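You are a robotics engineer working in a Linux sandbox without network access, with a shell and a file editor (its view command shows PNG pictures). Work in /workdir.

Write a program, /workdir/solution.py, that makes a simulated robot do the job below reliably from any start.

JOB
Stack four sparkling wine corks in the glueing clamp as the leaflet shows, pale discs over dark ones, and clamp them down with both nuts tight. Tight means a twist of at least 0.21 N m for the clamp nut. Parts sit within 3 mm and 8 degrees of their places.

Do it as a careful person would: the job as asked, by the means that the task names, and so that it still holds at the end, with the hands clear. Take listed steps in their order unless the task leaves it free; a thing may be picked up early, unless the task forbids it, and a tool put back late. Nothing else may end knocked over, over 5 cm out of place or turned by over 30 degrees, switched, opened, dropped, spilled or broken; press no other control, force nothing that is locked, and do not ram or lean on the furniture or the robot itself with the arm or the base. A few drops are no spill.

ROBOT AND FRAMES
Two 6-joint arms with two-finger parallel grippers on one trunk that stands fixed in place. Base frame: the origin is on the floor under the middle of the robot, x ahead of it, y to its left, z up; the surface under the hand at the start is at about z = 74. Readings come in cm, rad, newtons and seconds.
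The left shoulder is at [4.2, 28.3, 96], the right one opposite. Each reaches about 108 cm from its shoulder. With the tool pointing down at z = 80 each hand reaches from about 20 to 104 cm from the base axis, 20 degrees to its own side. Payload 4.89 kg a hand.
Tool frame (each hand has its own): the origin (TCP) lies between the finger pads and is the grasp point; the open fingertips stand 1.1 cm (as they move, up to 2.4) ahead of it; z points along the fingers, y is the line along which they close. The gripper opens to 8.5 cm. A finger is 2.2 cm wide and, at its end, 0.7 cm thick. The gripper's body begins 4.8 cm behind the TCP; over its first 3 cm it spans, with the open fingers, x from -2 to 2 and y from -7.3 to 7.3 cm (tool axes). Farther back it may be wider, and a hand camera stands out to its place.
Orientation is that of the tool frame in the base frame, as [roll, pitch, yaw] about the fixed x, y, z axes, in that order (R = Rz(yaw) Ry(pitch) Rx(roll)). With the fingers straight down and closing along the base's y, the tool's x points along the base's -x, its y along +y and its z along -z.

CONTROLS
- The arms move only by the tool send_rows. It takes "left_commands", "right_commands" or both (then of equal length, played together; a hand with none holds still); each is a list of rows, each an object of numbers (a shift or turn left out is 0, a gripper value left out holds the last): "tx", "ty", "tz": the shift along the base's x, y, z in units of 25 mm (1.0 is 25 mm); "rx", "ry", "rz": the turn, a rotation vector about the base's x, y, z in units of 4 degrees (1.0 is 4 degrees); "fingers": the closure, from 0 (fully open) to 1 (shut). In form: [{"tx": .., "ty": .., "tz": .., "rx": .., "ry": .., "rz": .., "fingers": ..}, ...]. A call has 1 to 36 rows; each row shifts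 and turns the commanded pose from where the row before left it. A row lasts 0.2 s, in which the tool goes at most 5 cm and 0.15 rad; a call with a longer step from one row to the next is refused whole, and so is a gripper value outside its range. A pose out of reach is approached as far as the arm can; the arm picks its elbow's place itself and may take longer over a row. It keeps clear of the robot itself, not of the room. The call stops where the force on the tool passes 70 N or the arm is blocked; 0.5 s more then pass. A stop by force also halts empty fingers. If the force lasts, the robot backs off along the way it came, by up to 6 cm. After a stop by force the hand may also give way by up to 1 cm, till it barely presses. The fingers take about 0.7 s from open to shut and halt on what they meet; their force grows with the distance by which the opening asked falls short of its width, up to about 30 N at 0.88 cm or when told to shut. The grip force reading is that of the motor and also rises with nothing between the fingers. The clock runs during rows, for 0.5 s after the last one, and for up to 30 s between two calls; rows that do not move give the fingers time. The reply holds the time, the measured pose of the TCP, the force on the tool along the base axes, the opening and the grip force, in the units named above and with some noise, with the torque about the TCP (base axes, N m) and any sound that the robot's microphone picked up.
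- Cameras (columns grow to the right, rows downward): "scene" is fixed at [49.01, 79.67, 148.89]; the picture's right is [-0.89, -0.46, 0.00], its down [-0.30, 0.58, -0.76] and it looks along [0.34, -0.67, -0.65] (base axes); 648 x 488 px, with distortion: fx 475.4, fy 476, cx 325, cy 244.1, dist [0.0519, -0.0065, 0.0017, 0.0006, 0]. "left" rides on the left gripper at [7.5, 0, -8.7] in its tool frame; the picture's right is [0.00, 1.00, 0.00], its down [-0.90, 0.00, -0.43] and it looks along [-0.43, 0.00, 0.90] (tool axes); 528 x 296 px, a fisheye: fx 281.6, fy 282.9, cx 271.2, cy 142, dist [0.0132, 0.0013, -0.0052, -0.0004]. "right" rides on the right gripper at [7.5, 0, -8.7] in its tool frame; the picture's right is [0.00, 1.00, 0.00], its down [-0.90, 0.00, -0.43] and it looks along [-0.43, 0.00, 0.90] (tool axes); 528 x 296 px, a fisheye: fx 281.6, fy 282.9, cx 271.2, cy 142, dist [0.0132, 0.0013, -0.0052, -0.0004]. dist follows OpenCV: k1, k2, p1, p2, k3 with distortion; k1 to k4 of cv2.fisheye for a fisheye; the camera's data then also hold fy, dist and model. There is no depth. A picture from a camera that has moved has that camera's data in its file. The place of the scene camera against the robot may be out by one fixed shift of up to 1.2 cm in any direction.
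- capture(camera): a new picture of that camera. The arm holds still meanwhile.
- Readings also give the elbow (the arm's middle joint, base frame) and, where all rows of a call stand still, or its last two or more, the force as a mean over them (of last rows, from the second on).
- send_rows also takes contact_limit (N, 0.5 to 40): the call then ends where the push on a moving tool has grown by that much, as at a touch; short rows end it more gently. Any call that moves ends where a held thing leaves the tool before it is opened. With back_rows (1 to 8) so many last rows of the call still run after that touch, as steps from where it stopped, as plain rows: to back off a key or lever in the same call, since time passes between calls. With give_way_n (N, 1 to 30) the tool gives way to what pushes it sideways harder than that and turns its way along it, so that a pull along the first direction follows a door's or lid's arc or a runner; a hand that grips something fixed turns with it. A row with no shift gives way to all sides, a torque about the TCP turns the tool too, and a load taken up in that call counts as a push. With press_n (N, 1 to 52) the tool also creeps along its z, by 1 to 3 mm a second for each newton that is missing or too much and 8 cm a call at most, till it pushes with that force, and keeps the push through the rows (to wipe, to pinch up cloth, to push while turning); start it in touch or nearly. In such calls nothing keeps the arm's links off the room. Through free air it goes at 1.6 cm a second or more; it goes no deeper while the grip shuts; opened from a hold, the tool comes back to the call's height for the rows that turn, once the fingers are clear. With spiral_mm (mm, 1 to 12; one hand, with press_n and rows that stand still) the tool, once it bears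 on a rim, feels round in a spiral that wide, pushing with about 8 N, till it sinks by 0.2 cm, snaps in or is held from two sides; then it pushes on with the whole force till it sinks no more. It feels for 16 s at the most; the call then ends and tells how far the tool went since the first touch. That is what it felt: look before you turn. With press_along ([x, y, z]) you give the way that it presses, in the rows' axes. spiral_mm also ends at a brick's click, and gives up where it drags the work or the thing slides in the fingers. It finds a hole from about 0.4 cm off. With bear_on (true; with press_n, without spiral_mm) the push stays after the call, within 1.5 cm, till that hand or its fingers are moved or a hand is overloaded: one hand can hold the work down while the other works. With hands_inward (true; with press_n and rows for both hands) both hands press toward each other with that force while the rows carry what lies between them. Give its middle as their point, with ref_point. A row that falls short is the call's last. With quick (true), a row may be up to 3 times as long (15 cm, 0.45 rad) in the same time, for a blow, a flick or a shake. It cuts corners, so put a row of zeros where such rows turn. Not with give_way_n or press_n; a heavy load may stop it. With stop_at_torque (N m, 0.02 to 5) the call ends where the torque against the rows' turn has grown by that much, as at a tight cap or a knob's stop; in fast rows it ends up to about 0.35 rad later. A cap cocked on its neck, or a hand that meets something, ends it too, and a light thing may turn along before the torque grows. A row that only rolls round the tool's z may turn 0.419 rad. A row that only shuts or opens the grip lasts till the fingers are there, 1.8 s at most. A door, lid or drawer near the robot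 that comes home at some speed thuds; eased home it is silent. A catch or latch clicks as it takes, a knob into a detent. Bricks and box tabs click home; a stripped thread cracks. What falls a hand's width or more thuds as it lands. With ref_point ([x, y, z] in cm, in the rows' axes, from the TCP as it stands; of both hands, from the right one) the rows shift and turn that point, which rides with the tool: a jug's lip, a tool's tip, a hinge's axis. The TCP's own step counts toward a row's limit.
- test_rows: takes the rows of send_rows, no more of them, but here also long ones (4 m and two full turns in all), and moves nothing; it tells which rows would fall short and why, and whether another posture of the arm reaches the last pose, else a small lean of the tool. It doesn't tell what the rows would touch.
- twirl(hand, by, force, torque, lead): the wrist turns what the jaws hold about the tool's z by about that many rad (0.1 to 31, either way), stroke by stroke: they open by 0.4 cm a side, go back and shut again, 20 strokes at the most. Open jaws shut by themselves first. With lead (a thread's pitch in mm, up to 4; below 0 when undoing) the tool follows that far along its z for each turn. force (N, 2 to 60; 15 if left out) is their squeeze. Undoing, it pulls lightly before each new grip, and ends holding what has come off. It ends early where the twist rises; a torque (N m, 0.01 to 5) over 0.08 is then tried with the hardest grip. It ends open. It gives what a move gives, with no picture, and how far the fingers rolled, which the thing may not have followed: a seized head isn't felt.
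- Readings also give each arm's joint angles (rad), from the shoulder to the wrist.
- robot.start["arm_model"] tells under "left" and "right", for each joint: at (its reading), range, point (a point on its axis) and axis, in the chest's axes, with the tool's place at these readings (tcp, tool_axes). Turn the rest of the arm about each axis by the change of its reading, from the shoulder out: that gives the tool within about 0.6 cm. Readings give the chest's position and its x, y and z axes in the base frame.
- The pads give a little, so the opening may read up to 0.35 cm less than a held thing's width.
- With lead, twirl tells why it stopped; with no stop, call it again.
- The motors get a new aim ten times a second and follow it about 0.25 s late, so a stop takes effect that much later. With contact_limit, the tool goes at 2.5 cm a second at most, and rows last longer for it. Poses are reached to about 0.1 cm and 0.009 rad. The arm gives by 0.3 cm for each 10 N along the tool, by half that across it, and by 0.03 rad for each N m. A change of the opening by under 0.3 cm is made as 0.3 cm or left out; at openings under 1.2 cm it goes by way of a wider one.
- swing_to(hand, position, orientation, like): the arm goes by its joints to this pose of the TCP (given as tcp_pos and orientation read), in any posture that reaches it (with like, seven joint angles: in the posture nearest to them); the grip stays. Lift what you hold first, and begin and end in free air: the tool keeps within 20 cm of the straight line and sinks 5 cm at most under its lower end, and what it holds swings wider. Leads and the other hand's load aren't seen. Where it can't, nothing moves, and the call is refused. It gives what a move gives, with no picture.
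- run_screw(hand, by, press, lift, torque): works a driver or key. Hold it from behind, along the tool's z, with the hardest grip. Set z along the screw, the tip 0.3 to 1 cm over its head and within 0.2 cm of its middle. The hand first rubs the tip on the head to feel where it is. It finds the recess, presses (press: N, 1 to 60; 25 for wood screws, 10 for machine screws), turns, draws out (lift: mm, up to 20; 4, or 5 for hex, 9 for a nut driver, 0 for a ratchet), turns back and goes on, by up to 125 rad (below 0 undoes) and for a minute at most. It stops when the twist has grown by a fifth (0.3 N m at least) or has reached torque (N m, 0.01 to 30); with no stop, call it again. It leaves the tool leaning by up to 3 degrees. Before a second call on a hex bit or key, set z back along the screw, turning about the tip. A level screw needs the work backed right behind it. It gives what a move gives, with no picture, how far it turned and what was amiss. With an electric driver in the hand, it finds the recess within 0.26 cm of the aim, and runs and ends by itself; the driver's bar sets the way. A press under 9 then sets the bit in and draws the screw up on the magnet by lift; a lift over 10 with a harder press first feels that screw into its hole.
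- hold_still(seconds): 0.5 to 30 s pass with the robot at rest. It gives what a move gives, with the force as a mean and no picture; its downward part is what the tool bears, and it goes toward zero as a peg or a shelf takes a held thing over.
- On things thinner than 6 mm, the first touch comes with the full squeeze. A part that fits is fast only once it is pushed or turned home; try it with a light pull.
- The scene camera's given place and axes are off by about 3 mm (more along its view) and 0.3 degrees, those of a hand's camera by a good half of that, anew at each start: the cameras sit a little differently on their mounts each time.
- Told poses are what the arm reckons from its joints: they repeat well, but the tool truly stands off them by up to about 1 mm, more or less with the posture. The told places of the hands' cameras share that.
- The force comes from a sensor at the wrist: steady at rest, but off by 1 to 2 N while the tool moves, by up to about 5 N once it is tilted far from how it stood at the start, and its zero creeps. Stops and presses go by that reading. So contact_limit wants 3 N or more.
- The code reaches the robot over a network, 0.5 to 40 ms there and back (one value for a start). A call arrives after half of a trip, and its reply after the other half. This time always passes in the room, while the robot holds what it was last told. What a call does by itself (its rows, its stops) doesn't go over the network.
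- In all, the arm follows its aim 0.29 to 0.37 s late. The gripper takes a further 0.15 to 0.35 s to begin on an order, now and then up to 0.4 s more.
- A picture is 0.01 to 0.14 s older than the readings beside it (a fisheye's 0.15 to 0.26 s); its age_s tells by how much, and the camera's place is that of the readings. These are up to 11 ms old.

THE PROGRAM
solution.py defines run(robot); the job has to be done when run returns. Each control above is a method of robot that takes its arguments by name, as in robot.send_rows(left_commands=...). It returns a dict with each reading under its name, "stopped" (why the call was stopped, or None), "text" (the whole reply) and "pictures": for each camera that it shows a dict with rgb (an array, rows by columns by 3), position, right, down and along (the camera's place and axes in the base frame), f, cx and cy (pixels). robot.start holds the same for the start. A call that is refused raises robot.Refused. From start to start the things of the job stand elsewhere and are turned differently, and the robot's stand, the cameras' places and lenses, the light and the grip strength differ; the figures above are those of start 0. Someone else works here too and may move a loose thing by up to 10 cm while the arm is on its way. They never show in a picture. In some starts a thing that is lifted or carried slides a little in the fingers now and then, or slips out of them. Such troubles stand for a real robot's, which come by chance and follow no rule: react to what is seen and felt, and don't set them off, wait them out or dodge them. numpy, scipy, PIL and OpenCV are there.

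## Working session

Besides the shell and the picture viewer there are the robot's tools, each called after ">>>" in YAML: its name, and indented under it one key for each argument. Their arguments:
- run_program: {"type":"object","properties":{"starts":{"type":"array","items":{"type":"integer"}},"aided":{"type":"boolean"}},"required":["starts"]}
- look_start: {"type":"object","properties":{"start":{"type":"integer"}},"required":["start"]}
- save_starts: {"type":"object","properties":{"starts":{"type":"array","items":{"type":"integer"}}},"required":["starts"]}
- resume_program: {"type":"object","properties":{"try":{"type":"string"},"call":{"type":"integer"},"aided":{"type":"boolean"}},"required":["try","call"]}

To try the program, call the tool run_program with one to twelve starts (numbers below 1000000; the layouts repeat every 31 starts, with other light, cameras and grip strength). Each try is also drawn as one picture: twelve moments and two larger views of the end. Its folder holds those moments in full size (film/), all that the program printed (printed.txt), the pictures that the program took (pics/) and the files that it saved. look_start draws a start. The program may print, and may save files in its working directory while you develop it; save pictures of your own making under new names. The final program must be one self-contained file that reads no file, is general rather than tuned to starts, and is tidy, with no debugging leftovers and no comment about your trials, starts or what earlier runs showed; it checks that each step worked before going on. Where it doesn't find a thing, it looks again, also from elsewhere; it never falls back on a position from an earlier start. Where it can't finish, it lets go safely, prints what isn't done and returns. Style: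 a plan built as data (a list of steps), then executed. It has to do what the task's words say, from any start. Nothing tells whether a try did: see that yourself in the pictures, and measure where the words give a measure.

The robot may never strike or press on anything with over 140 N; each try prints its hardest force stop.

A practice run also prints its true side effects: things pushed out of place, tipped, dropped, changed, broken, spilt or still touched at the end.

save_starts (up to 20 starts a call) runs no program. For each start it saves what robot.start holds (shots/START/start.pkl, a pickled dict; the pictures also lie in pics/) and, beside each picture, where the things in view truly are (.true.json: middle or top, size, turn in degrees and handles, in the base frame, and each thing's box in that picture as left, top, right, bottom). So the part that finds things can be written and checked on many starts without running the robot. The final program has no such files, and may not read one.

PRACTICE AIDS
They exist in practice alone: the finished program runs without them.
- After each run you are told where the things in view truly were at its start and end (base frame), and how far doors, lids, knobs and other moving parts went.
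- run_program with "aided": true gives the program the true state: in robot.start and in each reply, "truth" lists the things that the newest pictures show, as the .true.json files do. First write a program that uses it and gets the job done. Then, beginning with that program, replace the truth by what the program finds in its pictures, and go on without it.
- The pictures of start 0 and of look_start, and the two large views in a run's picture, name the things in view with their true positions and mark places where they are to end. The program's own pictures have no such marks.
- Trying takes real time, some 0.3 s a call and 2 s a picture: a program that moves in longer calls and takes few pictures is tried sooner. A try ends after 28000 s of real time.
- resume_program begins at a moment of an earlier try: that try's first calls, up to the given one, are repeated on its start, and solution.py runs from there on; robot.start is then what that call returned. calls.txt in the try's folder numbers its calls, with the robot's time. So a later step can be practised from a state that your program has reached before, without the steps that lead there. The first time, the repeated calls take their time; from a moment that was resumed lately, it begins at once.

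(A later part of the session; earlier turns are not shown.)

```bash
cd /workdir && cat src/g_hand.py src/h_plan.py
```

```text
# ---------------------------------------------------------------- moving the hands

MOST_ROWS = 36
ROW_SHIFT = 2.5
ROW_TURN = 4.0
STILL = {"tx": 0.0}


class Hand:
    """An arm with its gripper and camera. Both hands share the newest readings."""

    def __init__(self, robot, side, readings):
        self.robot, self.side, self.readings = robot, side, readings
        self.arm = Arm(np.add(robot.start["arm_model"][side]["point"][0], robot.start["chest position"]))
        self.mount_error = np.zeros(6)
        self.base = None
        self.held = None
        self.load = []
        self.offset = 0.0
        self.origin = None

    def reading(self, name):
        return np.array(self.readings[f"{self.side}_{name}"], float)

    @property
    def width(self):
        return float(self.reading("grip_width"))

    @property
    def axes(self):
        return Rotation.from_euler("xyz", self.reading("orientation")).as_matrix()

    @property
    def pose(self):
        axes = self.axes
        yaw = bearing(axes[:, 1]) - 90
        lean = bearing([-axes[2, 2], axes[:2, 2] @ heading(yaw)])
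        return self.arm.unwound(Pose(self.reading("tcp_pos"), yaw, lean))

    def shape(self, opening=None):
        """Points on the hand and its load, in the tool frame."""
        points = hand_points(round(min(self.width, FULL_OPENING) if opening is None else opening, 1))
        return np.concatenate([points, *self.load])

    def rows(self, way):
        """The rows that lead through these poses, from where the hand is."""
        rows, p, axes = [], self.reading("tcp_pos"), self.axes
        for pose in way:
            turn = Rotation.from_matrix(pose.axes @ axes.T).as_rotvec(degrees=True)
            values = [*(pose.p - p) / ROW_SHIFT, *turn / ROW_TURN]
            rows.append(dict(zip(("tx", "ty", "tz", "rx", "ry", "rz"), map(float, values))))
            p, axes = pose.p, pose.axes
        return rows

    def call(self, control, **arguments):
        """Calls a control of the robot and tells why it stopped, if it did."""
        self.readings.update(getattr(self.robot, control)(**arguments))
        stopped = self.readings["stopped"]
        if stopped and "left the tool" in stopped:
            self.held, self.load = None, []
            raise Trouble("the part slipped out of the fingers")
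        return stopped

    def send(self, rows, **options):
        for first in range(0, len(rows), MOST_ROWS):
            stopped = self.call("send_rows", **{f"{self.side}_commands": rows[first:first + MOST_ROWS]}, **options)
            if stopped:
                return stopped
        return None

    def move(self, *corners, opening=None):
        """Goes through these poses, pausing at each, and comes to rest in the last."""
        for ahead in (corners, corners[-1:]):
            way = [self.pose]
            for corner in ahead:
                way += way[-1].way_to(self.arm.unwound(corner), 4.0)
                way.append(way[-1])
            rows = self.rows(way[1:]) + [STILL]
            if opening is not None:
                rows[0]["fingers"] = 1.0 - opening / FULL_OPENING
            stopped = self.send(rows)
            off = np.linalg.norm(self.pose.p - way[-1].p)
            if stopped or not 0.4 < off < 2.0:
                break
        if stopped or off > 0.6:
            raise Trouble(f"the {self.side} hand did not arrive: {stopped or 'it fell short'}")

    def travel(self, goal, relief, opening=None):
        shape = np.concatenate([self.shape(), self.shape(opening)])
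        self.move(*self.arm.route(self.pose, goal, relief, shape), opening=opening)

    def lift(self, height):
        """Goes straight up till the fingertips and the load are above this height."""
        pose = self.pose
        lowest = (pose.p + self.shape() @ pose.axes.T)[:, 2].min()
        if lowest < height:
            self.move(pose.shifted(z=height - lowest))

    def feel(self, goal, straight):
        """Comes down to the pose, the last so much straight, till it meets something; tells how far short."""
        goal = self.arm.unwound(goal)
        corner = goal.at(min(goal.p[2] + straight, self.pose.p[2]))
        self.send(self.rows(self.pose.way_to(corner, 0.5) + corner.way_to(goal, 0.4)), contact_limit=6.0)
        return float(np.linalg.norm(self.pose.p - goal.p))

    def work_in(self, goal):
        """Feels round for the opening and presses on gently; tells how far the hand stays above the pose."""
        self.send([STILL] * 3, press_n=8.0, press_along=[0.0, 0.0, -1.0], spiral_mm=3.5)
        return self.pose.p[2] - goal.p[2]

    def touch(self, pose, low, high):
        """The height, within these bounds, at which the shut fingertips touch what is under this pose."""
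        above, below = (pose.at(height + tip_length(0.0)) for height in (high + 0.2, low - 0.2))
        self.move(above)
        self.send(self.rows(above.way_to(below, 0.08)), contact_limit=3.0)
        height = self.pose.p[2] - tip_length(0.0)
        self.move(above)
        return height

    def grip(self, width):
        self.send([{"fingers": float(np.clip(1.0 - width / FULL_OPENING, 0.0, 1.0))}])

    def hold(self, thing, pick):
        """Shuts the fingers on the thing, for which this pose was aimed at."""
        self.grip(0.0)
        if abs(self.width - GRIP[thing.kind][0]) > 0.16:
            raise Trouble(f"the fingers did not shut on the {thing.kind}")
        pose = self.pose
        self.held, self.load = thing, [(thing.body() - pose.p) @ pose.axes]
        self.offset = (pick.p - pose.p)[:2] @ heading(pose.yaw)

    def release(self, opening=None):
        self.grip(opening or self.width + GRIP_PLAY)
        self.held, self.load = None, []

    def rise(self, by):
        self.move(self.pose.shifted(z=by))

    def look(self, past=()):
        """A view from the hand's camera, which leaves out the hand itself and these things."""
        picture = self.robot.capture(camera=self.side)["pictures"][self.side]
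        pose = self.pose
        outlines = [box_points([box], 1.5) for box in hand_boxes(min(self.width, FULL_OPENING)) if box[2][1] > -8.0]
        own = [pose.p + points @ pose.axes.T for points in outlines + self.load]
        return View(picture, own + [thing.body() for thing in past], self.mount_error)



def slide(hands, slab, goal):
    """Both hands take the slab that they hold along the table."""
    count = 2 + math.ceil(max(distance(slab.point(along), goal.point(along)) for along in STUDS) / 0.8)
    commands = {}
    for hand in hands:
        pose = hand.pose
        way = [Pose(at_height(step.point(*slab.local(pose.p[:2])), pose.p[2]), pose.yaw + step.yaw - slab.yaw, pose.lean)
               for step in slab.way_to(goal, min(count, MOST_ROWS))]
        commands[f"{hand.side}_commands"] = hand.rows(way)
    hands[0].call("send_rows", **commands)

# ---------------------------------------------------------------- planning grasps

LEANS = (0, 10, -10, 20, -20, 27, -27, 34, -34, 41, -41, 47)
ALL_YAWS = tuple(range(0, 360, 10))
LOOK_RISE = 6.0
MOUTH_GAP = 1.4
STUD_WIDTH = 0.8
STUD_RISE = 7.5
NUT_RISE = 2.5
RELAY_COST = 100.0

# Rolls and heights from which a camera looks at one part, to learn how it sits on its mount.
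CALIBRATION_LOOKS = ((-120, 8.0), (0, 8.0), (120, 8.0), (60, 15.0))


@dataclass(eq=False)
class Site:
    """A thing where it is to be taken or left: from how high, at which yaws, and what is no obstacle then."""
    thing: object
    rise: float
    yaws: tuple
    without: tuple
    floor: float = -np.inf

    def pose(self, yaw, lean):
        """The grasp here with the yaw that is nearest to this one."""
        if self.yaws is not ALL_YAWS:
            yaw += min((wrap(suited - yaw) for suited in self.yaws), key=abs)
        return grasp(self.thing, yaw, lean, self.floor)


def table_site(thing):
    yaws = (thing.yaw, thing.yaw + 180) if thing.kind == "bar" else ALL_YAWS
    floor = TABLE + SLAB_SIZE["disc tray"][2] + 0.2 if thing.foot == PEDESTAL_TOP else thing.foot
    return Site(thing, LOOK_RISE, yaws, (thing,), floor)


def clamp_site(base, kind, along):
    """The fingers close across the base, so that they pass between the pins."""
    thing = seated(base, kind, along)
    mouth = STUD_TOP if kind in ("bar", "nut") else PIN_TOP
    return Site(thing, mouth + MOUTH_GAP - thing.foot, ALL_YAWS if kind == "nut" else (base.yaw, base.yaw + 180), (along,))


def stud_pinch(base, along, yaw, lean):
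    """Low enough not to tip the base, and high enough for the stud's end to clear the palm."""
    return pinch(at_height(base.point(along), STUD_TOP - 5.2), STUD_TOP - 6.6, STUD_WIDTH, yaw, lean)


def nut_pinch(base, along, yaw):
    return pinch(at_height(base.point(along), STUD_TOP), SEAT["nut"] + 0.25, 2 * RADIUS, yaw, 0.0)


def slide_cost(change):
    return math.hypot(*change[:2]) + 0.15 * abs(change[2])


@dataclass(eq=False)
class Transfer:
    hand: Hand
    source: Site
    pick: Pose
    target: Site
    place: Pose
    cost: float


class Planner:
    """Finds hands and poses for the bench as it is now."""

    def __init__(self, bench, hands):
        self.bench, self.hands = bench, hands
        self.relief = lru_cache(None)(lambda *without: Relief(bench, without))
        self.grasps = lru_cache(None)(self.find_grasps)

    def clear(self, hand, pose, rise, width, relief):
        """Whether the open hand can come down to this pose from so high."""
        shape = hand_points(width + GRIP_PLAY)
        return all(hand.arm.room(pose.shifted(z=z), relief, shape) >= 0 for z in (rise, 0.0))

    def find_grasps(self, hand, site, lean):
        poses = (hand.arm.unwound(site.pose(yaw, lean)) for yaw in site.yaws)
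        width = GRIP[site.thing.kind][0]
        return [pose for pose in poses if self.clear(hand, pose, site.rise, width, self.relief(*site.without))]

    def direct(self, source, target, leans=LEANS):
        """The best way to take the thing straight to the target. It stays level, as the lean is kept."""
        found = []
        for lean, hand in itertools.product(leans, self.hands):
            if found and abs(lean) > min(transfer.cost for transfer in found):
                break
            picks = self.grasps(hand, source, lean) if self.grasps(hand, target, lean) else []
            places = self.grasps(hand, target, lean)
            strain = {pose: 5.0 * max(2.0 - hand.arm.slack(pose), 0.0) + max(abs(hand.arm.roll(pose)) - 120, 0) / 8
                      for pose in picks + places}
            found += [Transfer(hand, source, pick, target, place,
                               abs(lean) + strain[pick] + strain[place] + abs(pick.yaw - place.yaw) / 30)
                      for pick in picks for place in places]
        return min(found, key=lambda transfer: transfer.cost, default=None)

    def free_sites(self, thing, goal, keep_off=()):
        """Sites for the thing with room all round, those on the way to the goal first."""
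        relief = Relief(self.bench, (thing,))
        for slab in keep_off:
            relief.add_slab(slab)
        if "disc" in thing.kind:
            for xy in sorted(self.bench.pedestals(), key=lambda xy: distance(xy, goal)):
                if all(distance(xy, part.xy) > 3.5 for part in self.bench.parts):
                    yield table_site(Part(thing.kind, at_height(xy, PEDESTAL_TOP)))
        taken = grown(relief.heights, 2.5) > TABLE
        grid = GRID[::10, ::10][~taken[::10, ::10]]
        for xy in sorted(grid, key=lambda xy: distance(xy, thing.xy) / 2 + distance(xy, goal)):
            spot = replace(thing, xy=xy) if thing.kind == "bar" else Part(thing.kind, at_height(xy, TABLE))
            body = spot.body()[:, :2]
            if not taken[cells(body)].any() and ((body > self.bench.rim[0] + 3) & (body < self.bench.rim[1] - 3)).all():
                yield table_site(spot)

    def relay(self, source, goal, onward, keep_off=()):
        """A transfer to a free site from which it can go on; onward tells the cost of that."""
        best = None
        leans = [lean for lean in LEANS if any(self.grasps(hand, source, lean) for hand in self.hands)]
        for site in itertools.islice(self.free_sites(source.thing, goal, keep_off), 120):
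            site = replace(site, without=source.without)
            second = onward(site)
            first = second is not None and self.direct(source, site, leans)
            if first:
                first.cost += second + 25.0 * ("disc" in site.thing.kind and site.thing.foot == TABLE)
                best = min(best or first, first, key=lambda transfer: transfer.cost)
                if second < 12.0:
                    break
        if best is None:
            raise Trouble(f"the {source.thing.kind} is out of reach")
        return best

    def next_transfer(self, things, targets):
        """The next transfer for the first target, with the things shared out among all targets."""
        sources = [table_site(thing) for thing in things]
        offers = [[self.direct(source, target) for source in sources] for target in targets]
        costs = [[(offer.cost if offer else RELAY_COST) + distance(source.thing.xy, target.thing.xy) ** 2 / 500
                  for offer, source in zip(row, sources)] for row, target in zip(offers, targets)]
        chosen = dict(zip(*optimize.linear_sum_assignment(costs))).get(0, np.argmin(costs[0]))

        def onward(site):
            transfer = self.direct(site, targets[0])
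            return transfer and transfer.cost

        return offers[0][chosen] or self.relay(sources[chosen], targets[0].thing.xy, onward)

    def nut_pose(self, base, along):
        """The hand that best reaches this stud from straight above, and its pose there."""
        poses = {hand: nut_pinch(base, along, hand.arm.facing(base.point(along))) for hand in self.hands}
        hand = max(self.hands, key=lambda hand: hand.arm.slack(poses[hand]))
        return hand, poses[hand]

    def nut_slack(self, base):
        return min(hand.arm.slack(pose.shifted(z=NUT_RISE)) for hand, pose in (self.nut_pose(base, s) for s in STUDS))

    def stud_holds(self, way, cleared):
        """For each hand a stud, a yaw and a lean with which both can slide the base along this way."""
        def holds(hand, along):
            for lean, turn in itertools.product((0, 12, 22, 30, 37, 43), (0, 20, -20, 40, -40, 65, -65, 90, -90)):
                yaw = hand.arm.facing(way[0].point(along)) + turn
                poses = [stud_pinch(base, along, yaw + base.yaw - way[0].yaw, lean) for base in (way[0], way[-1])]
                if all(self.clear(hand, pose, STUD_RISE, STUD_WIDTH, relief)
                       for pose, relief in zip(poses, reliefs[along])):
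                    yield hand, along, yaw, lean, poses[0]

        after = copy.copy(self.bench)
        after.slabs = {**after.slabs, "base": way[-1]}
        reliefs = {along: [Relief(bench, (along, *cleared)) for bench in (self.bench, after)] for along in STUDS}
        pairs = [pair for studs in (STUDS, STUDS[::-1])
                 for pair in itertools.product(*(itertools.islice(holds(*both), 8) for both in zip(self.hands, studs)))]
        for one, other in sorted(pairs, key=lambda pair: pair[0][3] + pair[1][3]):
            relief = Relief(self.bench, (other[1], *cleared)).add_arm(one[0].arm, one[4])
            if self.clear(other[0], other[4], STUD_RISE, STUD_WIDTH, relief):
                return one[:4], other[:4]
        return None

    def base_ways(self):
        """Ways of the base that bring both studs within reach, short ones first, each with what lies in it."""
        base = self.bench.base
        movable = [thing for thing in (*self.bench.parts, *self.bench.loose("bar")) if thing.foot == TABLE]
        barred = (grown(Relief(self.bench, (base, *movable)).heights, 1.0) > TABLE) & (base.outside(GRID) > 0.4)
        changes = [(*shift, turn) for shift in square(18.0, 1.0).reshape(-1, 2) for turn in range(-24, 25, 4)]
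        for change in sorted(changes, key=slide_cost):
            way = base.way_to(base.moved(np.array(change)), 8)
            if self.nut_slack(way[-1]) < 1.5 or way[-1].body()[:, 0].min() < self.bench.rim[0, 0] + 2.0:
                continue
            if not any(barred[cells(slab.body())].any() for slab in way):
                gaps = {thing: [slab.outside(thing.body()[:, :2]).min() for slab in way] for thing in movable}
                blocking = [thing for thing in movable if min(gaps[thing][1:]) < min(1.5, gaps[thing][0] - 0.05)]
                yield slide_cost(change) + sum(12.0 if thing.kind == "bar" else 5.0 for thing in blocking), way, blocking

    def base_move(self):
        """The best way for the base, what has to be cleared from it, and how the hands hold the studs."""
        for _, way, blocking in sorted(itertools.islice(self.base_ways(), 150), key=lambda option: option[0]):
            holds = self.stud_holds(way, blocking)
            if holds:
                return way, blocking, holds
        raise Trouble("there is no room to bring the clamp within reach")

    def calibration(self, hand):
        """Poses round a part of cork, which does not glint, and the parts that they show."""
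        def near(part):
            return [other for other in corks if distance(other.xy, part.xy) < 9.0]

        corks = [part for part in self.bench.parts if part.kind not in ("pad", "nut")]
        shape = hand_points(2 * RADIUS + GRIP_PLAY)
        for part in sorted(corks, key=lambda part: distance(part.xy, hand.arm.shoulder) - 4 * len(near(part))):
            poses = [Pose(at_height(part.xy, part.top + rise), hand.arm.facing(part.p) + roll)
                     for roll, rise in CALIBRATION_LOOKS]
            if all(hand.arm.room(pose, self.relief(), shape, True) >= 0.5 for pose in poses):
                return poses, near(part)
        raise Trouble(f"the {hand.side} hand has nothing to look at")

    def slab_look(self, hand, slab):
        """A pose from which the hand sees the whole slab, as nearly from its side as may be."""
        middle, shape = at_height(slab.xy, slab.top), hand.shape(None if hand.held else FULL_OPENING)
        options = itertools.product((25, 29, 34, 40), (0, 12, 25, 38), (0, 20, -20, 40, -40), (90, -90))
        for gap, lean, turn, side in sorted(options, key=lambda o: 2 * o[0] + o[1] / 2 + abs(o[2]) / 2):
            pose = hand.arm.unwound(aimed(middle, gap, slab.yaw + side + turn, lean))
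            if abs(hand.arm.roll(pose)) < 125 and hand.arm.room(pose, self.relief(), shape, True) >= 0.3:
                return pose
        raise Trouble(f"the {hand.side} hand cannot get a look at the {slab.kind}")
```

```bash
cd /workdir && cat src/i_job.py; cat dev/spy.py dev/wrap.py dev/data.py dev/sum.py dev/tplan.py dev/ed.py dev/build.sh
```

```text
# ---------------------------------------------------------------- the job

PARK = {"left": Pose(np.array([52.0, 46.0, 102.0])), "right": Pose(np.array([52.0, -26.0, 102.0]))}

# Rounds of places (x, y, yaw, lean) from which the hands look over the table.
SURVEY_HEIGHT = TABLE + 23.0
SURVEYS = ({"left": [(70, 46, 0, 0), (85, 37, 0, 10), (83, 15, 0, 10), (70, 6, 0, 0)],
            "right": [(80, -8, 0, 10), (84, -27, 0, 10), (70, -22, 0, 0)]},
           {"left": [(76, 54, 15, 0), (88, 48, -20, 5), (76, 26, -10, 0), (86, 4, 15, 5)],
            "right": [(66, -8, 10, 0), (86, -18, 20, 5), (76, -31, -15, 0)]})

# The fingertips reach past a disc and may land on the stack, so that the disc falls the last bit.
DISC_DROP = 0.55
PITCH = 0.125
TIGHT_TORQUES = (0.3, 0.25)



class Job:
    """The actions of which the plan is made. Each raises Trouble where it finds that it has not worked."""

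    def __init__(self, robot):
        readings = dict(robot.start)
        self.hands = [Hand(robot, side, readings) for side in PARK]
        self.bench = Bench()
        self.unsure = None

    def planner(self):
        return Planner(self.bench, self.hands)

    def go(self, hand, pose, opening=None):
        """Takes the hand to this pose, with the other one out of its way."""
        relief = Relief(self.bench)
        for other in self.hands:
            if other is not hand and np.linalg.norm(other.pose.p - PARK[other.side].p) > 1.0:
                other.travel(PARK[other.side], relief)
        hand.travel(pose, relief, opening)

    def park(self):
        for hand in self.hands:
            hand.travel(PARK[hand.side], Relief(self.bench))

    # Looking

    def survey(self):
        """Looks over the table, and again from elsewhere if something is missing."""
        views = []
        for stations in SURVEYS:
            for hand in self.hands:
                hand.base = None
                for x, y, yaw, lean in stations[hand.side]:
                    self.go(hand, Pose(np.array([x, y, SURVEY_HEIGHT]), yaw, lean), FULL_OPENING)
                    views.append(hand.look())
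            self.bench.survey(views)
            if not self.bench.missing():
                return
        lacking = [kind for kind in self.bench.missing() if kind in SLAB_SIZE]
        if lacking:
            raise Trouble(f"the {lacking[0]} is not to be seen")

    def calibrate(self, number):
        """Learns how the camera sits on its mount, by looking at the same parts from all round."""
        hand = self.hands[number]
        poses, parts = self.planner().calibration(hand)
        views = []
        for pose in poses:
            self.go(hand, pose, 2 * RADIUS + GRIP_PLAY)
            views.append(hand.look())
        parts = [search(views, part, 1.0)[0] for part in parts]
        _, share, error = adjust(views, parts, (8, 4, 2, 2), 3.0, np.zeros(6))
        note("calibrated", hand.side, share, error)
        if share < 0.5:
            raise Trouble(f"the {hand.side} camera's pictures do not agree")
        hand.mount_error = error

    def slab_seen(self, hand, slab, reaches, leeway):
        """The slab as the hand sees it from where it is now."""
        seen, share = fit([hand.look(self.bench.mounted())], slab, reaches, leeway)
        note("slab", slab.kind, 1 + (leeway < 1), share, seen.xy, seen.yaw, seen.xy - slab.xy)
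        if share < 0.3:
            raise Trouble(f"the {slab.kind} is not where it was")
        return seen

    def sight(self, hand, kind):
        """Looks at the whole slab from its side."""
        self.go(hand, self.planner().slab_look(hand, self.bench.slabs[kind]), FULL_OPENING)
        self.bench.add(self.slab_seen(hand, self.bench.slabs[kind], (10, 5, 3, 2), 3.0))
        return self.bench.slabs[kind]

    def sight_base(self, hand):
        hand.base = hand.base or self.sight(hand, "base")

    def slab_below(self, hand, slab, along):
        """The slab, shifted so that this place along it is where the hand sees it from close above."""
        seen = self.slab_seen(hand, slab, (6, 3, 2), 0.15)
        return replace(slab, xy=slab.xy + seen.point(along) - slab.point(along))

    @staticmethod
    def part_below(hand, part):
        """The part as the hand sees it from close above."""
        views = [hand.look()]
        seen, sureness = search(views, part, 1.25)
        seen, share = fit(views, seen, (3, 2))
        note("part", part.kind, sureness, tint_match(views, seen), share, seen.xy - part.xy)
        if sureness < 0.42 or share < 0.3 or not tint_match(views, seen):
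            raise Trouble(f"the {part.kind} is not where it was")
        return seen

    # Carrying

    def take(self, transfer):
        hand, site, thing = transfer.hand, transfer.source, transfer.source.thing
        width = GRIP[thing.kind][0]
        bar = thing.kind == "bar" and self.sight(hand, "bar")
        self.go(hand, transfer.pick.shifted(z=site.rise), width + GRIP_PLAY)
        seen = self.slab_below(hand, bar, 0.0) if bar else self.part_below(hand, thing)
        site = replace(site, thing=seen)
        pick = site.pose(transfer.pick.yaw, transfer.pick.lean)
        if hand.feel(pick, seen.top - seen.foot + 1.0) > 0.35:
            raise Trouble(f"the fingers met something on their way down to the {thing.kind}")
        hand.hold(seen, pick)
        self.bench.remove(thing)
        hand.origin = site, pick
        hand.move(pick.shifted(z=site.rise))

    def set_down(self, hand, site, pose):
        """Leaves what the hand holds at a free site."""
        self.go(hand, pose.shifted(z=site.rise))
        hand.feel(pose, 1.0)
        hand.release()
        hand.rise(site.rise)
        self.bench.add(site.thing)

    def fetch(self, kind, places):
        """Takes up a thing for the first of these places in the clamp, by way of a free site if need be."""
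        for _ in range(3):
            things = self.bench.loose(kind)
            if not things:
                raise Trouble(f"no loose {kind} is to be seen")
            targets = [clamp_site(self.bench.base, kind, along) for along in places]
            transfer = self.planner().next_transfer(things, targets)
            if transfer.target is targets[0]:
                self.sight_base(transfer.hand)
            self.take(transfer)
            if transfer.target is targets[0]:
                return transfer
            self.set_down(transfer.hand, transfer.target, transfer.place)
        raise Trouble(f"the {kind} cannot be brought to the clamp")

    def insert(self, transfer, along):
        """Lowers what the hand holds onto its seat, and lets go of it there."""
        hand, kind = transfer.hand, transfer.target.thing.kind
        self.go(hand, transfer.place.shifted(z=transfer.target.rise))
        site = clamp_site(self.slab_below(hand, hand.base, along), kind, along)
        pose = site.pose(transfer.place.yaw, transfer.place.lean)
        pose = pose.shifted(-hand.offset * heading(pose.yaw))
        short = hand.feel(pose, site.rise - 0.9)
        note("short", short)
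        if "disc" in kind:
            pose = pose.shifted(z=DISC_DROP)
        if hand.pose.p[2] - pose.p[2] > 0.3:
            short = hand.work_in(pose)
            note("spiral", short, np.array(self.bench.base.local(hand.pose.p[:2])) - self.bench.base.local(pose.p[:2]))
            if short > 0.85:
                raise Trouble(f"the {kind} does not go in")
        self.unsure = kind, along
        hand.release()
        hand.rise(site.rise)

    def sits(self, kind, along):
        """Whether the fingers meet something where a thing of this kind has its seat."""
        hand, pose = self.planner().gauge(self.bench.base, kind, along)
        rise = clamp_site(self.bench.base, kind, along).rise
        self.sight_base(hand)
        self.go(hand, pose.shifted(z=rise), 2 * RADIUS + GRIP_PLAY)
        pose = gauge_pinch(self.slab_below(hand, hand.base, along), kind, along, pose.yaw, pose.lean)
        if hand.feel(pose, rise - 0.9) > 0.3:
            raise Trouble("something lies on the clamp")
        hand.grip(2 * RADIUS - 0.5)
        met = hand.width > 2 * RADIUS - 0.25
        note("gauge", hand.width)
        hand.release(2 * RADIUS + GRIP_PLAY)
        hand.rise(rise)
        return met

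    def install(self, kind, along):
        """Puts a thing of this kind into its cage or onto its studs."""
        if self.unsure != (kind, along) or not self.sits(kind, along):
            self.unsure = None
            self.insert(self.fetch(kind, [place for place in PLACES[kind] if place <= along]), along)
        self.bench.installed(kind, along)

    # The clamp

    def bring_within_reach(self):
        """Slides the base by its studs till each can be reached from straight above."""
        if self.planner().nut_slack(self.bench.base) >= 0.0:
            return
        way, blocking, holds = self.planner().base_move()
        note("base move", way[-1].xy - way[0].xy, way[-1].yaw - way[0].yaw, blocking, [h[1:] for h in holds])
        for thing in blocking:
            transfer = self.planner().relay(table_site(thing), thing.xy, lambda site: 0.0, way)
            self.take(transfer)
            self.set_down(transfer.hand, transfer.target, transfer.place)
        for hand in self.hands:
            self.sight_base(hand)
        self.park()
        for hand, along, yaw, lean in holds:
            hand.travel(stud_pinch(self.bench.base, along, yaw, lean).shifted(z=STUD_RISE), Relief(self.bench),
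                        STUD_WIDTH + GRIP_PLAY)
            base = self.slab_below(hand, hand.base, along)
            if hand.feel(stud_pinch(base, along, yaw, lean), STUD_RISE - 0.5) > 0.5:
                raise Trouble("the fingers met something on their way down the stud")
        for hand in self.hands:
            hand.grip(0.0)
        slide(self.hands, self.bench.base, way[-1])
        self.bench.slabs["base"] = way[-1]
        for hand in self.hands:
            hand.release()
        for hand in self.hands:
            hand.rise(STUD_RISE)
        self.survey()
        if self.planner().nut_slack(self.bench.base) < 0.0:
            raise Trouble("the clamp is still too far off")

    def over_nut(self, along, opening):
        hand, pose = self.planner().nut_pose(self.bench.base, along)
        self.sight_base(hand)
        self.go(hand, pose.shifted(z=NUT_RISE), opening)
        return hand, nut_pinch(self.slab_below(hand, hand.base, along), along, pose.yaw)

    def turn_nut(self, along, angle, torque):
        """Turns the nut on by at most this angle in rad; tells whether the twist rose to this torque."""
        hand, pose = self.over_nut(along, 2 * RADIUS + GRIP_PLAY)
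        if hand.feel(pose.shifted(z=PITCH * angle / math.tau), NUT_RISE - 0.5) > 0.35:
            raise Trouble("the fingers do not get round the nut")
        stopped = hand.call("twirl", hand=hand.side, by=angle, lead=10 * PITCH, torque=torque)
        hand.rise(NUT_RISE)
        return bool(stopped) and "torque asked for" in stopped

    def gap_under_nut(self, along):
        """Feels how far the nut stands above the bar."""
        hand, pose = self.over_nut(along, 0.0)
        nut = hand.touch(pose, STUD_TOP + 0.1, STUD_TOP + 1.8)
        inward = self.bench.base.point(along - math.copysign(3.5, along)) - pose.p[:2]
        hand.move(hand.pose.shifted(inward))
        gap = nut - HEIGHT["nut"] - hand.touch(pose.shifted(inward), SEAT["nut"] - 0.4, SEAT["nut"] + 0.6)
        hand.rise(1.5)
        note("gap", along, nut, gap)
        return gap

    def run_nut_down(self, along):
        """Stops just short of the bar, which one nut alone would lever off the far stacks."""
        for _ in range(7):
            gap = self.gap_under_nut(along)
            if gap < 0.08:
                return
            self.turn_nut(along, min(math.tau * (gap - 0.03) / PITCH, 14.5), TIGHT_TORQUES[0])
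        raise Trouble("the nut does not run down its thread")

    def tighten(self):
        """Turns the nuts by turns, till both have held against the torque one after the other."""
        held = 0
        for turn, along in zip(range(28), itertools.cycle(STUDS)):
            held = held + 1 if self.turn_nut(along, 2.5, TIGHT_TORQUES[turn >= 14]) else 0
            if held == 4:
                return
        raise Trouble("the nuts do not come tight")

    # After trouble

    def let_go(self):
        """Puts back what a hand holds, and lifts the open hands clear of the clamp."""
        for hand in self.hands:
            if not hand.held and hand.pose.p[2] < STUD_TOP + 4.0:
                hand.release()
            hand.lift(STUD_TOP + 4.0)
            if hand.held:
                self.set_down(hand, *hand.origin)

    def recover(self):
        self.let_go()
        self.survey()


# ---------------------------------------------------------------- the plan

@dataclass
class Step:
    words: str
    action: object
    arguments: tuple = ()


PLAN = [
    Step("find the clamp and the parts", Job.survey),
    *(Step(f"calibrate the {side} camera", Job.calibrate, (number,)) for number, side in enumerate(PARK)),
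    Step("bring the clamp within reach", Job.bring_within_reach),
    *(Step(f"put a {kind} into cage {number}", Job.install, (kind, along))
      for kind in ("body", "dark disc", "pale disc", "pad") for number, along in enumerate(PLACES[kind], 1)),
    Step("keep the clamp within reach", Job.bring_within_reach),
    Step("lay the bar on the pads", Job.install, ("bar", 0.0)),
    *(Step(f"set a nut on stud {number}", Job.install, ("nut", along)) for number, along in enumerate(PLACES["nut"], 1)),
    *(Step(f"run nut {number} down", Job.run_nut_down, (along,)) for number, along in enumerate(PLACES["nut"], 1)),
    Step("tighten both nuts", Job.tighten),
    Step("take the hands clear", Job.park),
]
ATTEMPTS = 5


def perform(job, step, troubles):
    """Does the step, looking again and trying anew after trouble; tells whether it worked."""
    for attempt in range(ATTEMPTS):
        try:
            if attempt:
                job.recover()
            step.action(job, *step.arguments)
            return True
        except troubles as trouble:
            print(f"{step.words}: {trouble}")
    return False


def run(robot):
    job, troubles = Job(robot), (Trouble, robot.Refused)
    for number, step in enumerate(PLAN):
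        if not perform(job, step, troubles):
            with contextlib.suppress(*troubles):
                job.let_go()
                job.park()
            print("Not done: " + "; ".join(step.words for step in PLAN[number:]))
            return
    print("Done: four corks are stacked and both nuts are tight.")

import pickle as _pickle, sys as _sys, time as _time
np.set_printoptions(precision=2,suppress=True,linewidth=200)
class Spy:
    """dev only: logs every call and keeps the pictures."""
    def __init__(s,robot):
        s.r=robot; s.start=robot.start; s.Refused=robot.Refused; s.last=robot.start; s.shots=[]; s.n=0
        s.f=open('log.txt','w'); s.truth=robot.start.get('truth'); s.hands={}
    def log(s,*a): print(*a,file=s.f,flush=True)
    def save(s): _pickle.dump(s.shots,open('shots.pkl','wb'))
    def who(s):
        f=_sys._getframe(2); names=[]
        while f and len(names)<4:
            n=f.f_code.co_name
            if n not in('call','send','<listcomp>','<genexpr>','<lambda>','run','_run','execute','<module>'): names.append(n)
            if n in('run','_run'): break
            f=f.f_back
        return '<'.join(names)
    def __getattr__(s,name):
        def call(**k):
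            s.n+=1; who=s.who()
            try: r=getattr(s.r,name)(**k)
            except s.Refused as e: s.log(f'  #{s.n} {name} REFUSED {e}'); raise
            if r.get('truth'): s.truth=r['truth']
            if name=='capture':
                c=k['camera']; p=dict(r['pictures'][c]); p.update(name=who,cam=c,truth=r.get('truth'),n=s.n)
                if c!='scene':
                    p.update(tcp=np.array(s.last[c+'_tcp_pos']),R=Rotation.from_euler('xyz',s.last[c+'_orientation']).as_matrix(),w=s.last[c+'_grip_width'])
                    if c in s.hands: p.update(load=list(s.hands[c].load),err=np.array(s.hands[c].mount_error))
                s.shots.append(p); s.log(f'  #{s.n} shot {len(s.shots)-1} {c} {who}')
            else:
                s.last=r
                for h in('left','right'):
                    if h+'_commands' in k or k.get('hand')==h:
                        R=Rotation.from_euler('xyz',r[h+'_orientation']).as_matrix(); yaw=wrap(bearing(R[:,1])-90)
                        lean=bearing([-R[2,2],R[:2,2]@heading(yaw)])
                        x=' '.join(f'{a}={b}' for a,b in k.items() if 'commands' not in a and a!='hand')
                        s.log(f"  #{s.n} t{r['clock']} {h[0]} {who} {len(k.get(h+'_commands',[]))}r {x} {r[h+'_tcp_pos']} y{yaw:.1f} l{lean:.1f} F{r[h+'_contact_force']} w{r[h+'_grip_width']}"+(f" STOP {r['stopped'][:60]}" if r['stopped'] else '')+(f" rolled {r.get('fingers rolled')}" if name=='twirl' else ''))
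            return r
        return call


_run=run; STATES={}
def note(*a): SPY.log('NOTE',*[round(float(x),2) if isinstance(x,(float,np.floating)) else x for x in a])
def _hook(robot):
    global SPY
    SPY=Spy(robot); init=Job.__init__; perf=perform
    def __init__(s,r): init(s,r); SPY.hands={h.side:h for h in s.hands}; SPY.job=s
    Job.__init__=__init__
    def perform_(job,step,troubles):
        SPY.log('STEP',step.words,'call',SPY.n)
        b=job.bench; thing=lambda t:dict(vars(t))
        STATES[SPY.n]=dict(step=step.words,slabs=[thing(t) for t in b.slabs.values()],parts=[thing(t) for t in b.parts],stacks=copy.deepcopy(b.stacks),bar_on=b.bar_on,nuts_on=list(b.nuts_on),rim=b.rim,fixed=b.fixed,err=[h.mount_error for h in job.hands])
        return perf(job,step,troubles)
    globals()['perform']=perform_
    ti=Trouble.__init__
    def tinit(s,*a): Exception.__init__(s,*a); SPY.log('TROUBLE',*a)
    Trouble.__init__=tinit
    return SPY
def run(robot):
    spy=_hook(robot)
    try: _run(spy)
    finally: spy.save(); _pickle.dump(STATES,open('states.pkl','wb')); print('calls',spy.n,'clock',spy.last['clock'],'shots',len(spy.shots))
import sys; sys.path.insert(0,'/workdir/dev'); sys.path.insert(0,'/workdir')
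from solution import *
from mont import mont
import pickle,glob,json,time
np.set_printoptions(precision=2,suppress=True,linewidth=180)
KIND={'cork body':'body','dark cork disc':'dark disc','pale cork disc':'pale disc','press pad':'pad','clamp nut':'nut'}
def spose(s):
    if 'R' in s:
        R=s['R']; yaw=bearing(R[:,1])-90
        return Pose(s['tcp'],yaw,math.degrees(math.atan2(R[:2,2]@heading(yaw),-R[2,2])))
    yaw=bearing(s['along']); return Pose(s['position']+np.r_[7.5*heading(yaw),-8.75],yaw)
def hv(s,err=np.zeros(6)):
    pose=spose(s)
    o=[box_points([b],1.5) for b in hand_boxes(min(s.get('w',8.5),8.5)) if b[2][1]>-8]+list(s.get('load',[]))
    return View(s,[pose.p+q@pose.axes.T for q in o],err)
def tparts(truth): return [Part(KIND[t['name']],np.array([*t['centre'][:2],t['foot_top_z'][0]])) for t in truth if t['name'] in KIND and t['tilt']<3]
def shots(run): return pickle.load(open(f'/workdir/runs/{run}/shots.pkl','rb'))
def draw(v,things,scale=2):
    im=cv2.resize(np.clip(v.rgb,0,255).astype('u1')[...,::-1],None,fx=scale,fy=scale,interpolation=cv2.INTER_CUBIC)
    for t in things:
        for q in v.project(t.edges(v.origin)[0]):
            if abs(q).max()<3000: cv2.circle(im,tuple(int(a) for a in (q+.5)*scale),1,(0,0,255),-1)
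    return im
def state(run,call):
    St=pickle.load(open(f'/workdir/runs/{run}/states.pkl','rb')); s=St[max(k for k in St if k<=call)]
    b=Bench(); b.slabs={t['kind']:Slab(**t) for t in s['slabs']}; b.parts=[Part(**t) for t in s['parts']]
    for k in('stacks','bar_on','nuts_on','rim','fixed'): setattr(b,k,s[k])
    return b
def hvb(s,b):
    pose=spose(s)
    o=[box_points([x],1.5) for x in hand_boxes(min(s.get('w',8.5),8.5)) if x[2][1]>-8]+list(s.get('load',[]))
    return View(s,[pose.p+q@pose.axes.T for q in o]+[t.body() for t in b.mounted()],s['err'])
def masked(v,things,scale=2):
    im=draw(v,things,scale); m=cv2.resize(v.clear,None,fx=scale,fy=scale)<.5; im[m]=im[m]//2+np.array([0,0,60],'u1'); return im
import sys,re
def summ(run,only=None):
    out=[]; cur=''
    for l in open(f'/workdir/runs/{run}/log.txt'):
        l=l.rstrip()
        if l.startswith('STEP'):
            out.append(cur); w=l[5:].replace('put a ','').replace(' into cage ','').replace(' call ','@').replace(' disc',''); cur=w+': '
        elif l.startswith('NOTE slab'):
            m=re.match(r'NOTE slab (\w+) (\d) ([\d.]+) (\[.*?\]) ([-\d.]+) (\[.*\])',l); cur+=f"{m[1][:3]}{m[2]}({m[3]},{m[5]}) "
        elif l.startswith('NOTE part'):
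            m=re.match(r'NOTE part (\D+) ([\d.]+) ([\d.]+) ([\d.]+) \[(.*)\]',l); d=sum(float(x)**2 for x in m[5].split())**.5
            cur+=f"P({m[2]},{m[3]},{m[4]},d{d:.2f}) "
        elif l.startswith('NOTE'): cur+=l[5:].replace('  ',' ')+' '
        elif l.startswith('TROUBLE'): cur+='**'+l[8:]+'** '
        elif 'feel<install' in l or ('STOP' in l and 'twirl' not in l and 'touch' not in l):
            m=re.search(r'\[([\d.-]+), ([\d.-]+), ([\d.-]+)\] y\S+ l(\S+) F\[(.*?)\]',l)
            cur+=f"<{l.split()[2]}{float(m[4]):.0f} {'' if 'feel<install' in l else l.split()[3][:14]+' '}{m[3]}{'S' if 'STOP' in l else ''}> "
        elif 'rolled' in l:
            cur+=f"T({re.search(r'by=([-0-9.]+)',l)[1][:4]},{l.split('rolled ')[1][:5]},{'TQ' if 'twist' in l else 'STOP' if 'STOP' in l else '-'}) "
    out.append(cur)
    return [o for o in out if o and (not only or re.search(only,o))]
if __name__=='__main__':
    only=sys.argv[1] if sys.argv[1]!='-' else None
    for r in sys.argv[2:]: print('==',r); print('\n'.join(summ(r,only)))
import sys; sys.path.insert(0,'dev')
from data import *
class Fake:
    def __init__(s,i): s.start=pickle.load(open(f'shots/{i}/start.pkl','rb'))
def tryroute(pl,t):
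    h=t.hand; w=GRIP[t.source.thing.kind][0]
    a,b=t.pick.shifted(z=t.source.rise),t.place.shifted(z=t.target.rise)
    load=(t.source.thing.body()-t.pick.p)@t.pick.axes
    try:
        r=h.arm.route(a,b,pl.relief(t.source.thing),np.concatenate([hand_points(w),load]))
        L=sum(np.linalg.norm(q.p-p.p) for p,q in zip([a]+r,r))-np.linalg.norm(a.p-b.p)
        return '!' if L>15 else ''
    except Trouble: return 'NOROUTE'
def name(t): return f"{t.hand.side[0]}{t.pick.lean:.0f}"
def apply(b,t):
    th,new=t.source.thing,t.target.thing
    if th.kind=='bar': b.slabs['bar']=new
    else: b.parts=[new if p is th else p for p in b.parts]
for i in map(int,sys.argv[1:]):
    b=pickle.load(open(f'tmp/bench{i}.pkl','rb')); R=Fake(i); H=[Hand(R,s,dict(R.start)) for s in('left','right')]
    out=f'{i}: '; t0=time.time()
    try:
        pl=Planner(b,H); out+=' '.join(f'{c[0].kind[0]}{len(c)}' for c in (pl.calibration(h)[1] for h in H))+' '
        if pl.nut_slack(b.base)<0:
            way,blocking,holds=pl.base_move(); goal=way[-1]
            out+=f'MOVE {goal.xy-b.base.xy} {goal.yaw-b.base.yaw:.0f} '
            for th in blocking:
                t=Planner(b,H).relay(table_site(th),th.xy,lambda s:0.0,way); out+=f'clear {th.kind} {name(t)} '; apply(b,t)
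            out+=str([(round(y),l) for _,_,y,l in holds])+' '; b.slabs['base']=goal
        for kind,places in(('body',CAGES),('dark disc',CAGES),('pale disc',CAGES),('pad',CAGES),('bar',(0.,)),('nut',STUDS)):
            places=sorted(places,key=lambda a:-b.base.point(a)[1]); out+='| '
            for k,along in enumerate(places):
                things=lambda:[b.slabs['bar']] if kind=='bar' else b.loose(kind)
                if not things(): out+='none '; continue
                for n in range(3):
                    pl=Planner(b,H); targets=[clamp_site(b.base,kind,a) for a in places[k:]]
                    t=pl.next_transfer(things(),targets); out+=name(t)+tryroute(pl,t)
                    if t.target is targets[0]: pl.slab_look(t.hand,b.base); break
                    out+='>P>' if t.target.thing.foot>75 else '>T>'; apply(b,t)
                out+=' '
                if kind=='bar': pl.slab_look(t.hand,b.slabs['bar']); del b.slabs['bar']; b.bar_on=True
                else:
                    b.parts.remove(t.source.thing)
                    if kind!='nut': b.stacks[CAGES.index(along)].append(kind)
    except Trouble as e: out+=f'TROUBLE {e}'
    print(out,f'{time.time()-t0:.0f}s',flush=True)
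def sub(f,a,b,c=1):
    f='/workdir/src/'+f if '/' not in f else f
    s=open(f).read(); assert a in s,(f,a); open(f,'w').write(s.replace(a,b) if c==0 else s.replace(a,b,c))
def between(f,a,b,new):
    f='/workdir/src/'+f if '/' not in f else f
    s=open(f).read(); i=s.index(a); j=s.index(b,i) if b else len(s); open(f,'w').write(s[:i]+new+s[j:])
#!/bin/sh
cd /workdir && cat src/*.py > solution.py && for f in "$@"; do cat $f >> solution.py; done; python3 -c "import ast;ast.parse(open('/workdir/solution.py').read())"
```

View /workdir/start0/pics/000_scene.png

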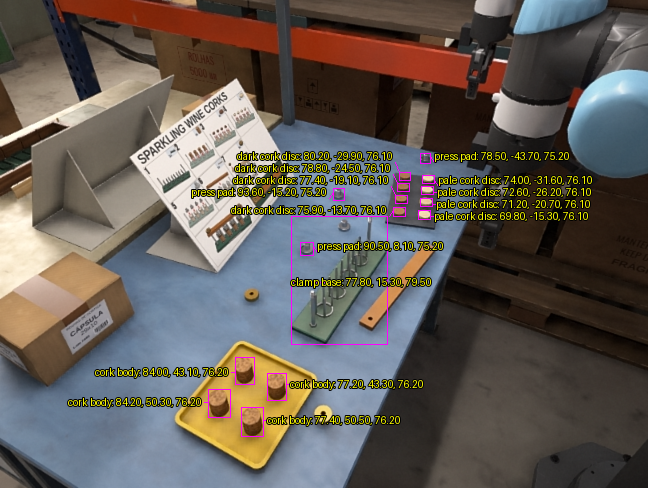

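```bash
cd /workdir && ls runs | tail -30; ls runs/020_start27; nproc; free -g; python3 dev/sum.py - 020_start27
```

```text
016_start3
016_start6
016_start7
017_start12
017_start14
017_start16
017_start19
017_start21
017_start23
017_start24
017_start26
017_start27
017_start28
017_start29
017_start30
018_start0
018_start1
019_start0
020_start13
020_start14
020_start15
020_start16
020_start19
020_start2
020_start23
020_start26
020_start27
020_start29
020_start7
020_start8
calls.txt
film
film.png
log.txt
pics
printed.txt
shots.pkl
solution.py
states.pkl
2
               total        used        free      shared  buff/cache   available
Mem:               3           0           3           0           0           3
Swap:              0           0           0
== 020_start27
find the clamp and the parts@0: 
calibrate the left camera@16: calibrated left 0.86 [-0.14 0.17 -0.3 -0.01 0.  0. ] 
calibrate the right camera@25: calibrated right 0.72 [-0.02 0.29 0.31 -0.  -0.  0. ] 
bring the clamp within reach@34: base move [-3. -1.] -8.0 [] [(12.8, np.float64(-6.884618373497256), 0), (-12.8, np.float64(13.832180615225079), 12)] bas1(0.88,95.66) bas1(0.76,95.52) bas2(0.85,95.56) bas2(0.58,95.57) 
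body1@71: bas1(0.93,89.5) P(0.73,1.0,0.96,d0.16) bas2(0.93,89.48) <l-0 79.26> short 0.14 P(0.65,1.0,0.75,d0.01) 
body2@85: P(0.73,1.0,0.9,d0.13) bas2(0.93,89.49) <l0 79.16> short 0.04 P(0.63,1.0,0.7,d0.04) 
body3@96: P(0.71,1.0,0.84,d0.11) bas2(0.69,89.41) <l10 79.43> short 0.15 P(0.51,1.0,0.64,d0.02) 
body4@107: P(0.74,1.0,0.84,d0.04) bas2(0.89,89.27) <l20 82.64S> short 3.28 <l20 work_in<instal 79.35S> spiral -0.01 [-0.04 0.14] P(0.45,1.0,0.61,d0.11) 
dark1@119: P(0.79,1.0,0.72,d0.13) bas2(0.93,89.5) <l10 81.1> short 0.32 P(0.41,1.0,0.57,d0.10) 
dark2@130: P(0.8,1.0,0.71,d0.11) bas2(0.93,89.51) <l10 81.12S> short 0.34 P(0.48,1.0,0.67,d0.05) 
dark3@141: bas1(0.79,89.22) P(0.68,1.0,0.74,d0.16) bas2(0.0,89.2) **the base is not where it was** bas1(0.81,89.18) P(0.7,1.0,0.83,d0.13) bas2(0.48,89.11) <r20 82.63S> short 1.77 <r20 work_in<instal 81.08S> spiral -0.33 [-0.13 0.18] P(0.44,1.0,0.67,d0.16) 
dark4@186: P(0.73,1.0,0.7,d0.07) bas2(0.65,88.61) <r10 82.39S> short 1.61 <r10 work_in<instal 81.2S> spiral -0.13 [-0.07 0.11] P(0.4,1.0,0.67,d0.07) 
pale1@198: bas1(0.9,89.3) P(0.89,1.0,0.76,d0.18) bas2(0.78,89.3) <l-0 81.73S> short 0.5 P(0.76,1.0,0.81,d0.06) 
pale2@212: P(0.9,1.0,0.75,d0.09) bas2(0.9,89.34) <l0 81.73S> short 0.5 P(0.71,1.0,0.7,d0.06) 
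pale3@223: P(0.89,1.0,0.72,d0.09) bas2(0.91,89.26) <l10 81.76S> short 0.38 P(0.71,1.0,0.78,d0.04) 
pale4@234: P(0.87,1.0,0.72,d0.04) bas2(0.66,88.66) <r10 82.54S> short 1.16 <r10 work_in<instal 81.74S> spiral -0.19 [-0.12 0.08] P(0.58,1.0,0.62,d0.05) 
pad1@247: P(0.82,1.0,0.65,d0.22) bas2(0.91,89.3) <l-0 83.51> short 0.09 P(0.65,1.0,0.55,d0.07) 
pad2@259: P(0.56,1.0,0.63,d0.31) bas2(0.91,89.32) <l0 83.48> short 0.11 P(0.57,1.0,0.45,d0.09) 
pad3@270: P(0.49,1.0,0.5,d0.21) bas2(0.57,89.6) <r34 83.72> short 0.13 P(0.47,1.0,0.65,d0.42) 
pad4@282: P(0.48,1.0,0.48,d0.19) bas2(0.51,88.72) <r20 83.68> short 0.1 P(0.48,1.0,0.47,d0.17) 
keep the clamp within reach@293: 
lay the bar on the pads@293: bar1(1.0,86.32) bar2(0.84,86.17) bas2(0.55,89.31) <l10 85.67S> short 0.39 <l10 work_in<instal 85.67S> spiral 0.39 [0.01 0.17] 
set a nut on stud 1@307: P(0.85,1.0,0.83,d0.14) bas2(0.9,89.24) <l0 87.18S> short 0.23 P(0.73,1.0,0.72,d0.08) 
set a nut on stud 2@318: P(0.82,1.0,0.75,d0.03) bas2(0.55,89.23) <l20 87.21S> short 0.07 P(0.67,1.0,0.79,d0.11) 
run nut 1 down@329: bas2(0.91,89.25) gap 12.8 85.87 0.82 bas2(0.91,89.28) T(14.5,14.50,-) bas2(0.91,89.26) gap 12.8 85.6 0.54 bas2(0.9,89.28) T(14.5,14.50,-) bas2(0.87,89.24) gap 12.8 85.3 0.21 bas2(0.9,89.25) T(9.04,9.041,-) bas2(0.9,89.28) gap 12.8 85.1 0.0 
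run nut 2 down@384: bas2(0.51,89.17) gap -12.8 85.83 0.72 bas2(0.51,89.29) T(14.5,14.50,-) bas2(0.51,89.27) gap -12.8 85.51 0.4 bas2(0.51,89.37) T(14.5,14.50,-) bas2(0.51,89.36) gap -12.8 85.21 0.08 
tighten both nuts@425: bas2(0.51,89.35) T(2.5,2.496,-) bas2(0.9,89.26) <l-0 turn_nut<tight 86.41S> bas2(0.51,89.18) T(2.5,2.496,-) bas2(0.91,89.28) <l0 turn_nut<tight 86.39S> bas2(0.51,89.25) T(2.5,2.496,-) bas2(0.9,89.26) <l-0 turn_nut<tight 86.45S> bas2(0.51,89.22) <r-0 turn_nut<tight 86.48S> bas2(0.9,89.26) <l-0 turn_nut<tight 86.5S> bas2(0.51,89.18) <r-0 turn_nut<tight 86.45S> 
take the hands clear@478: 
```

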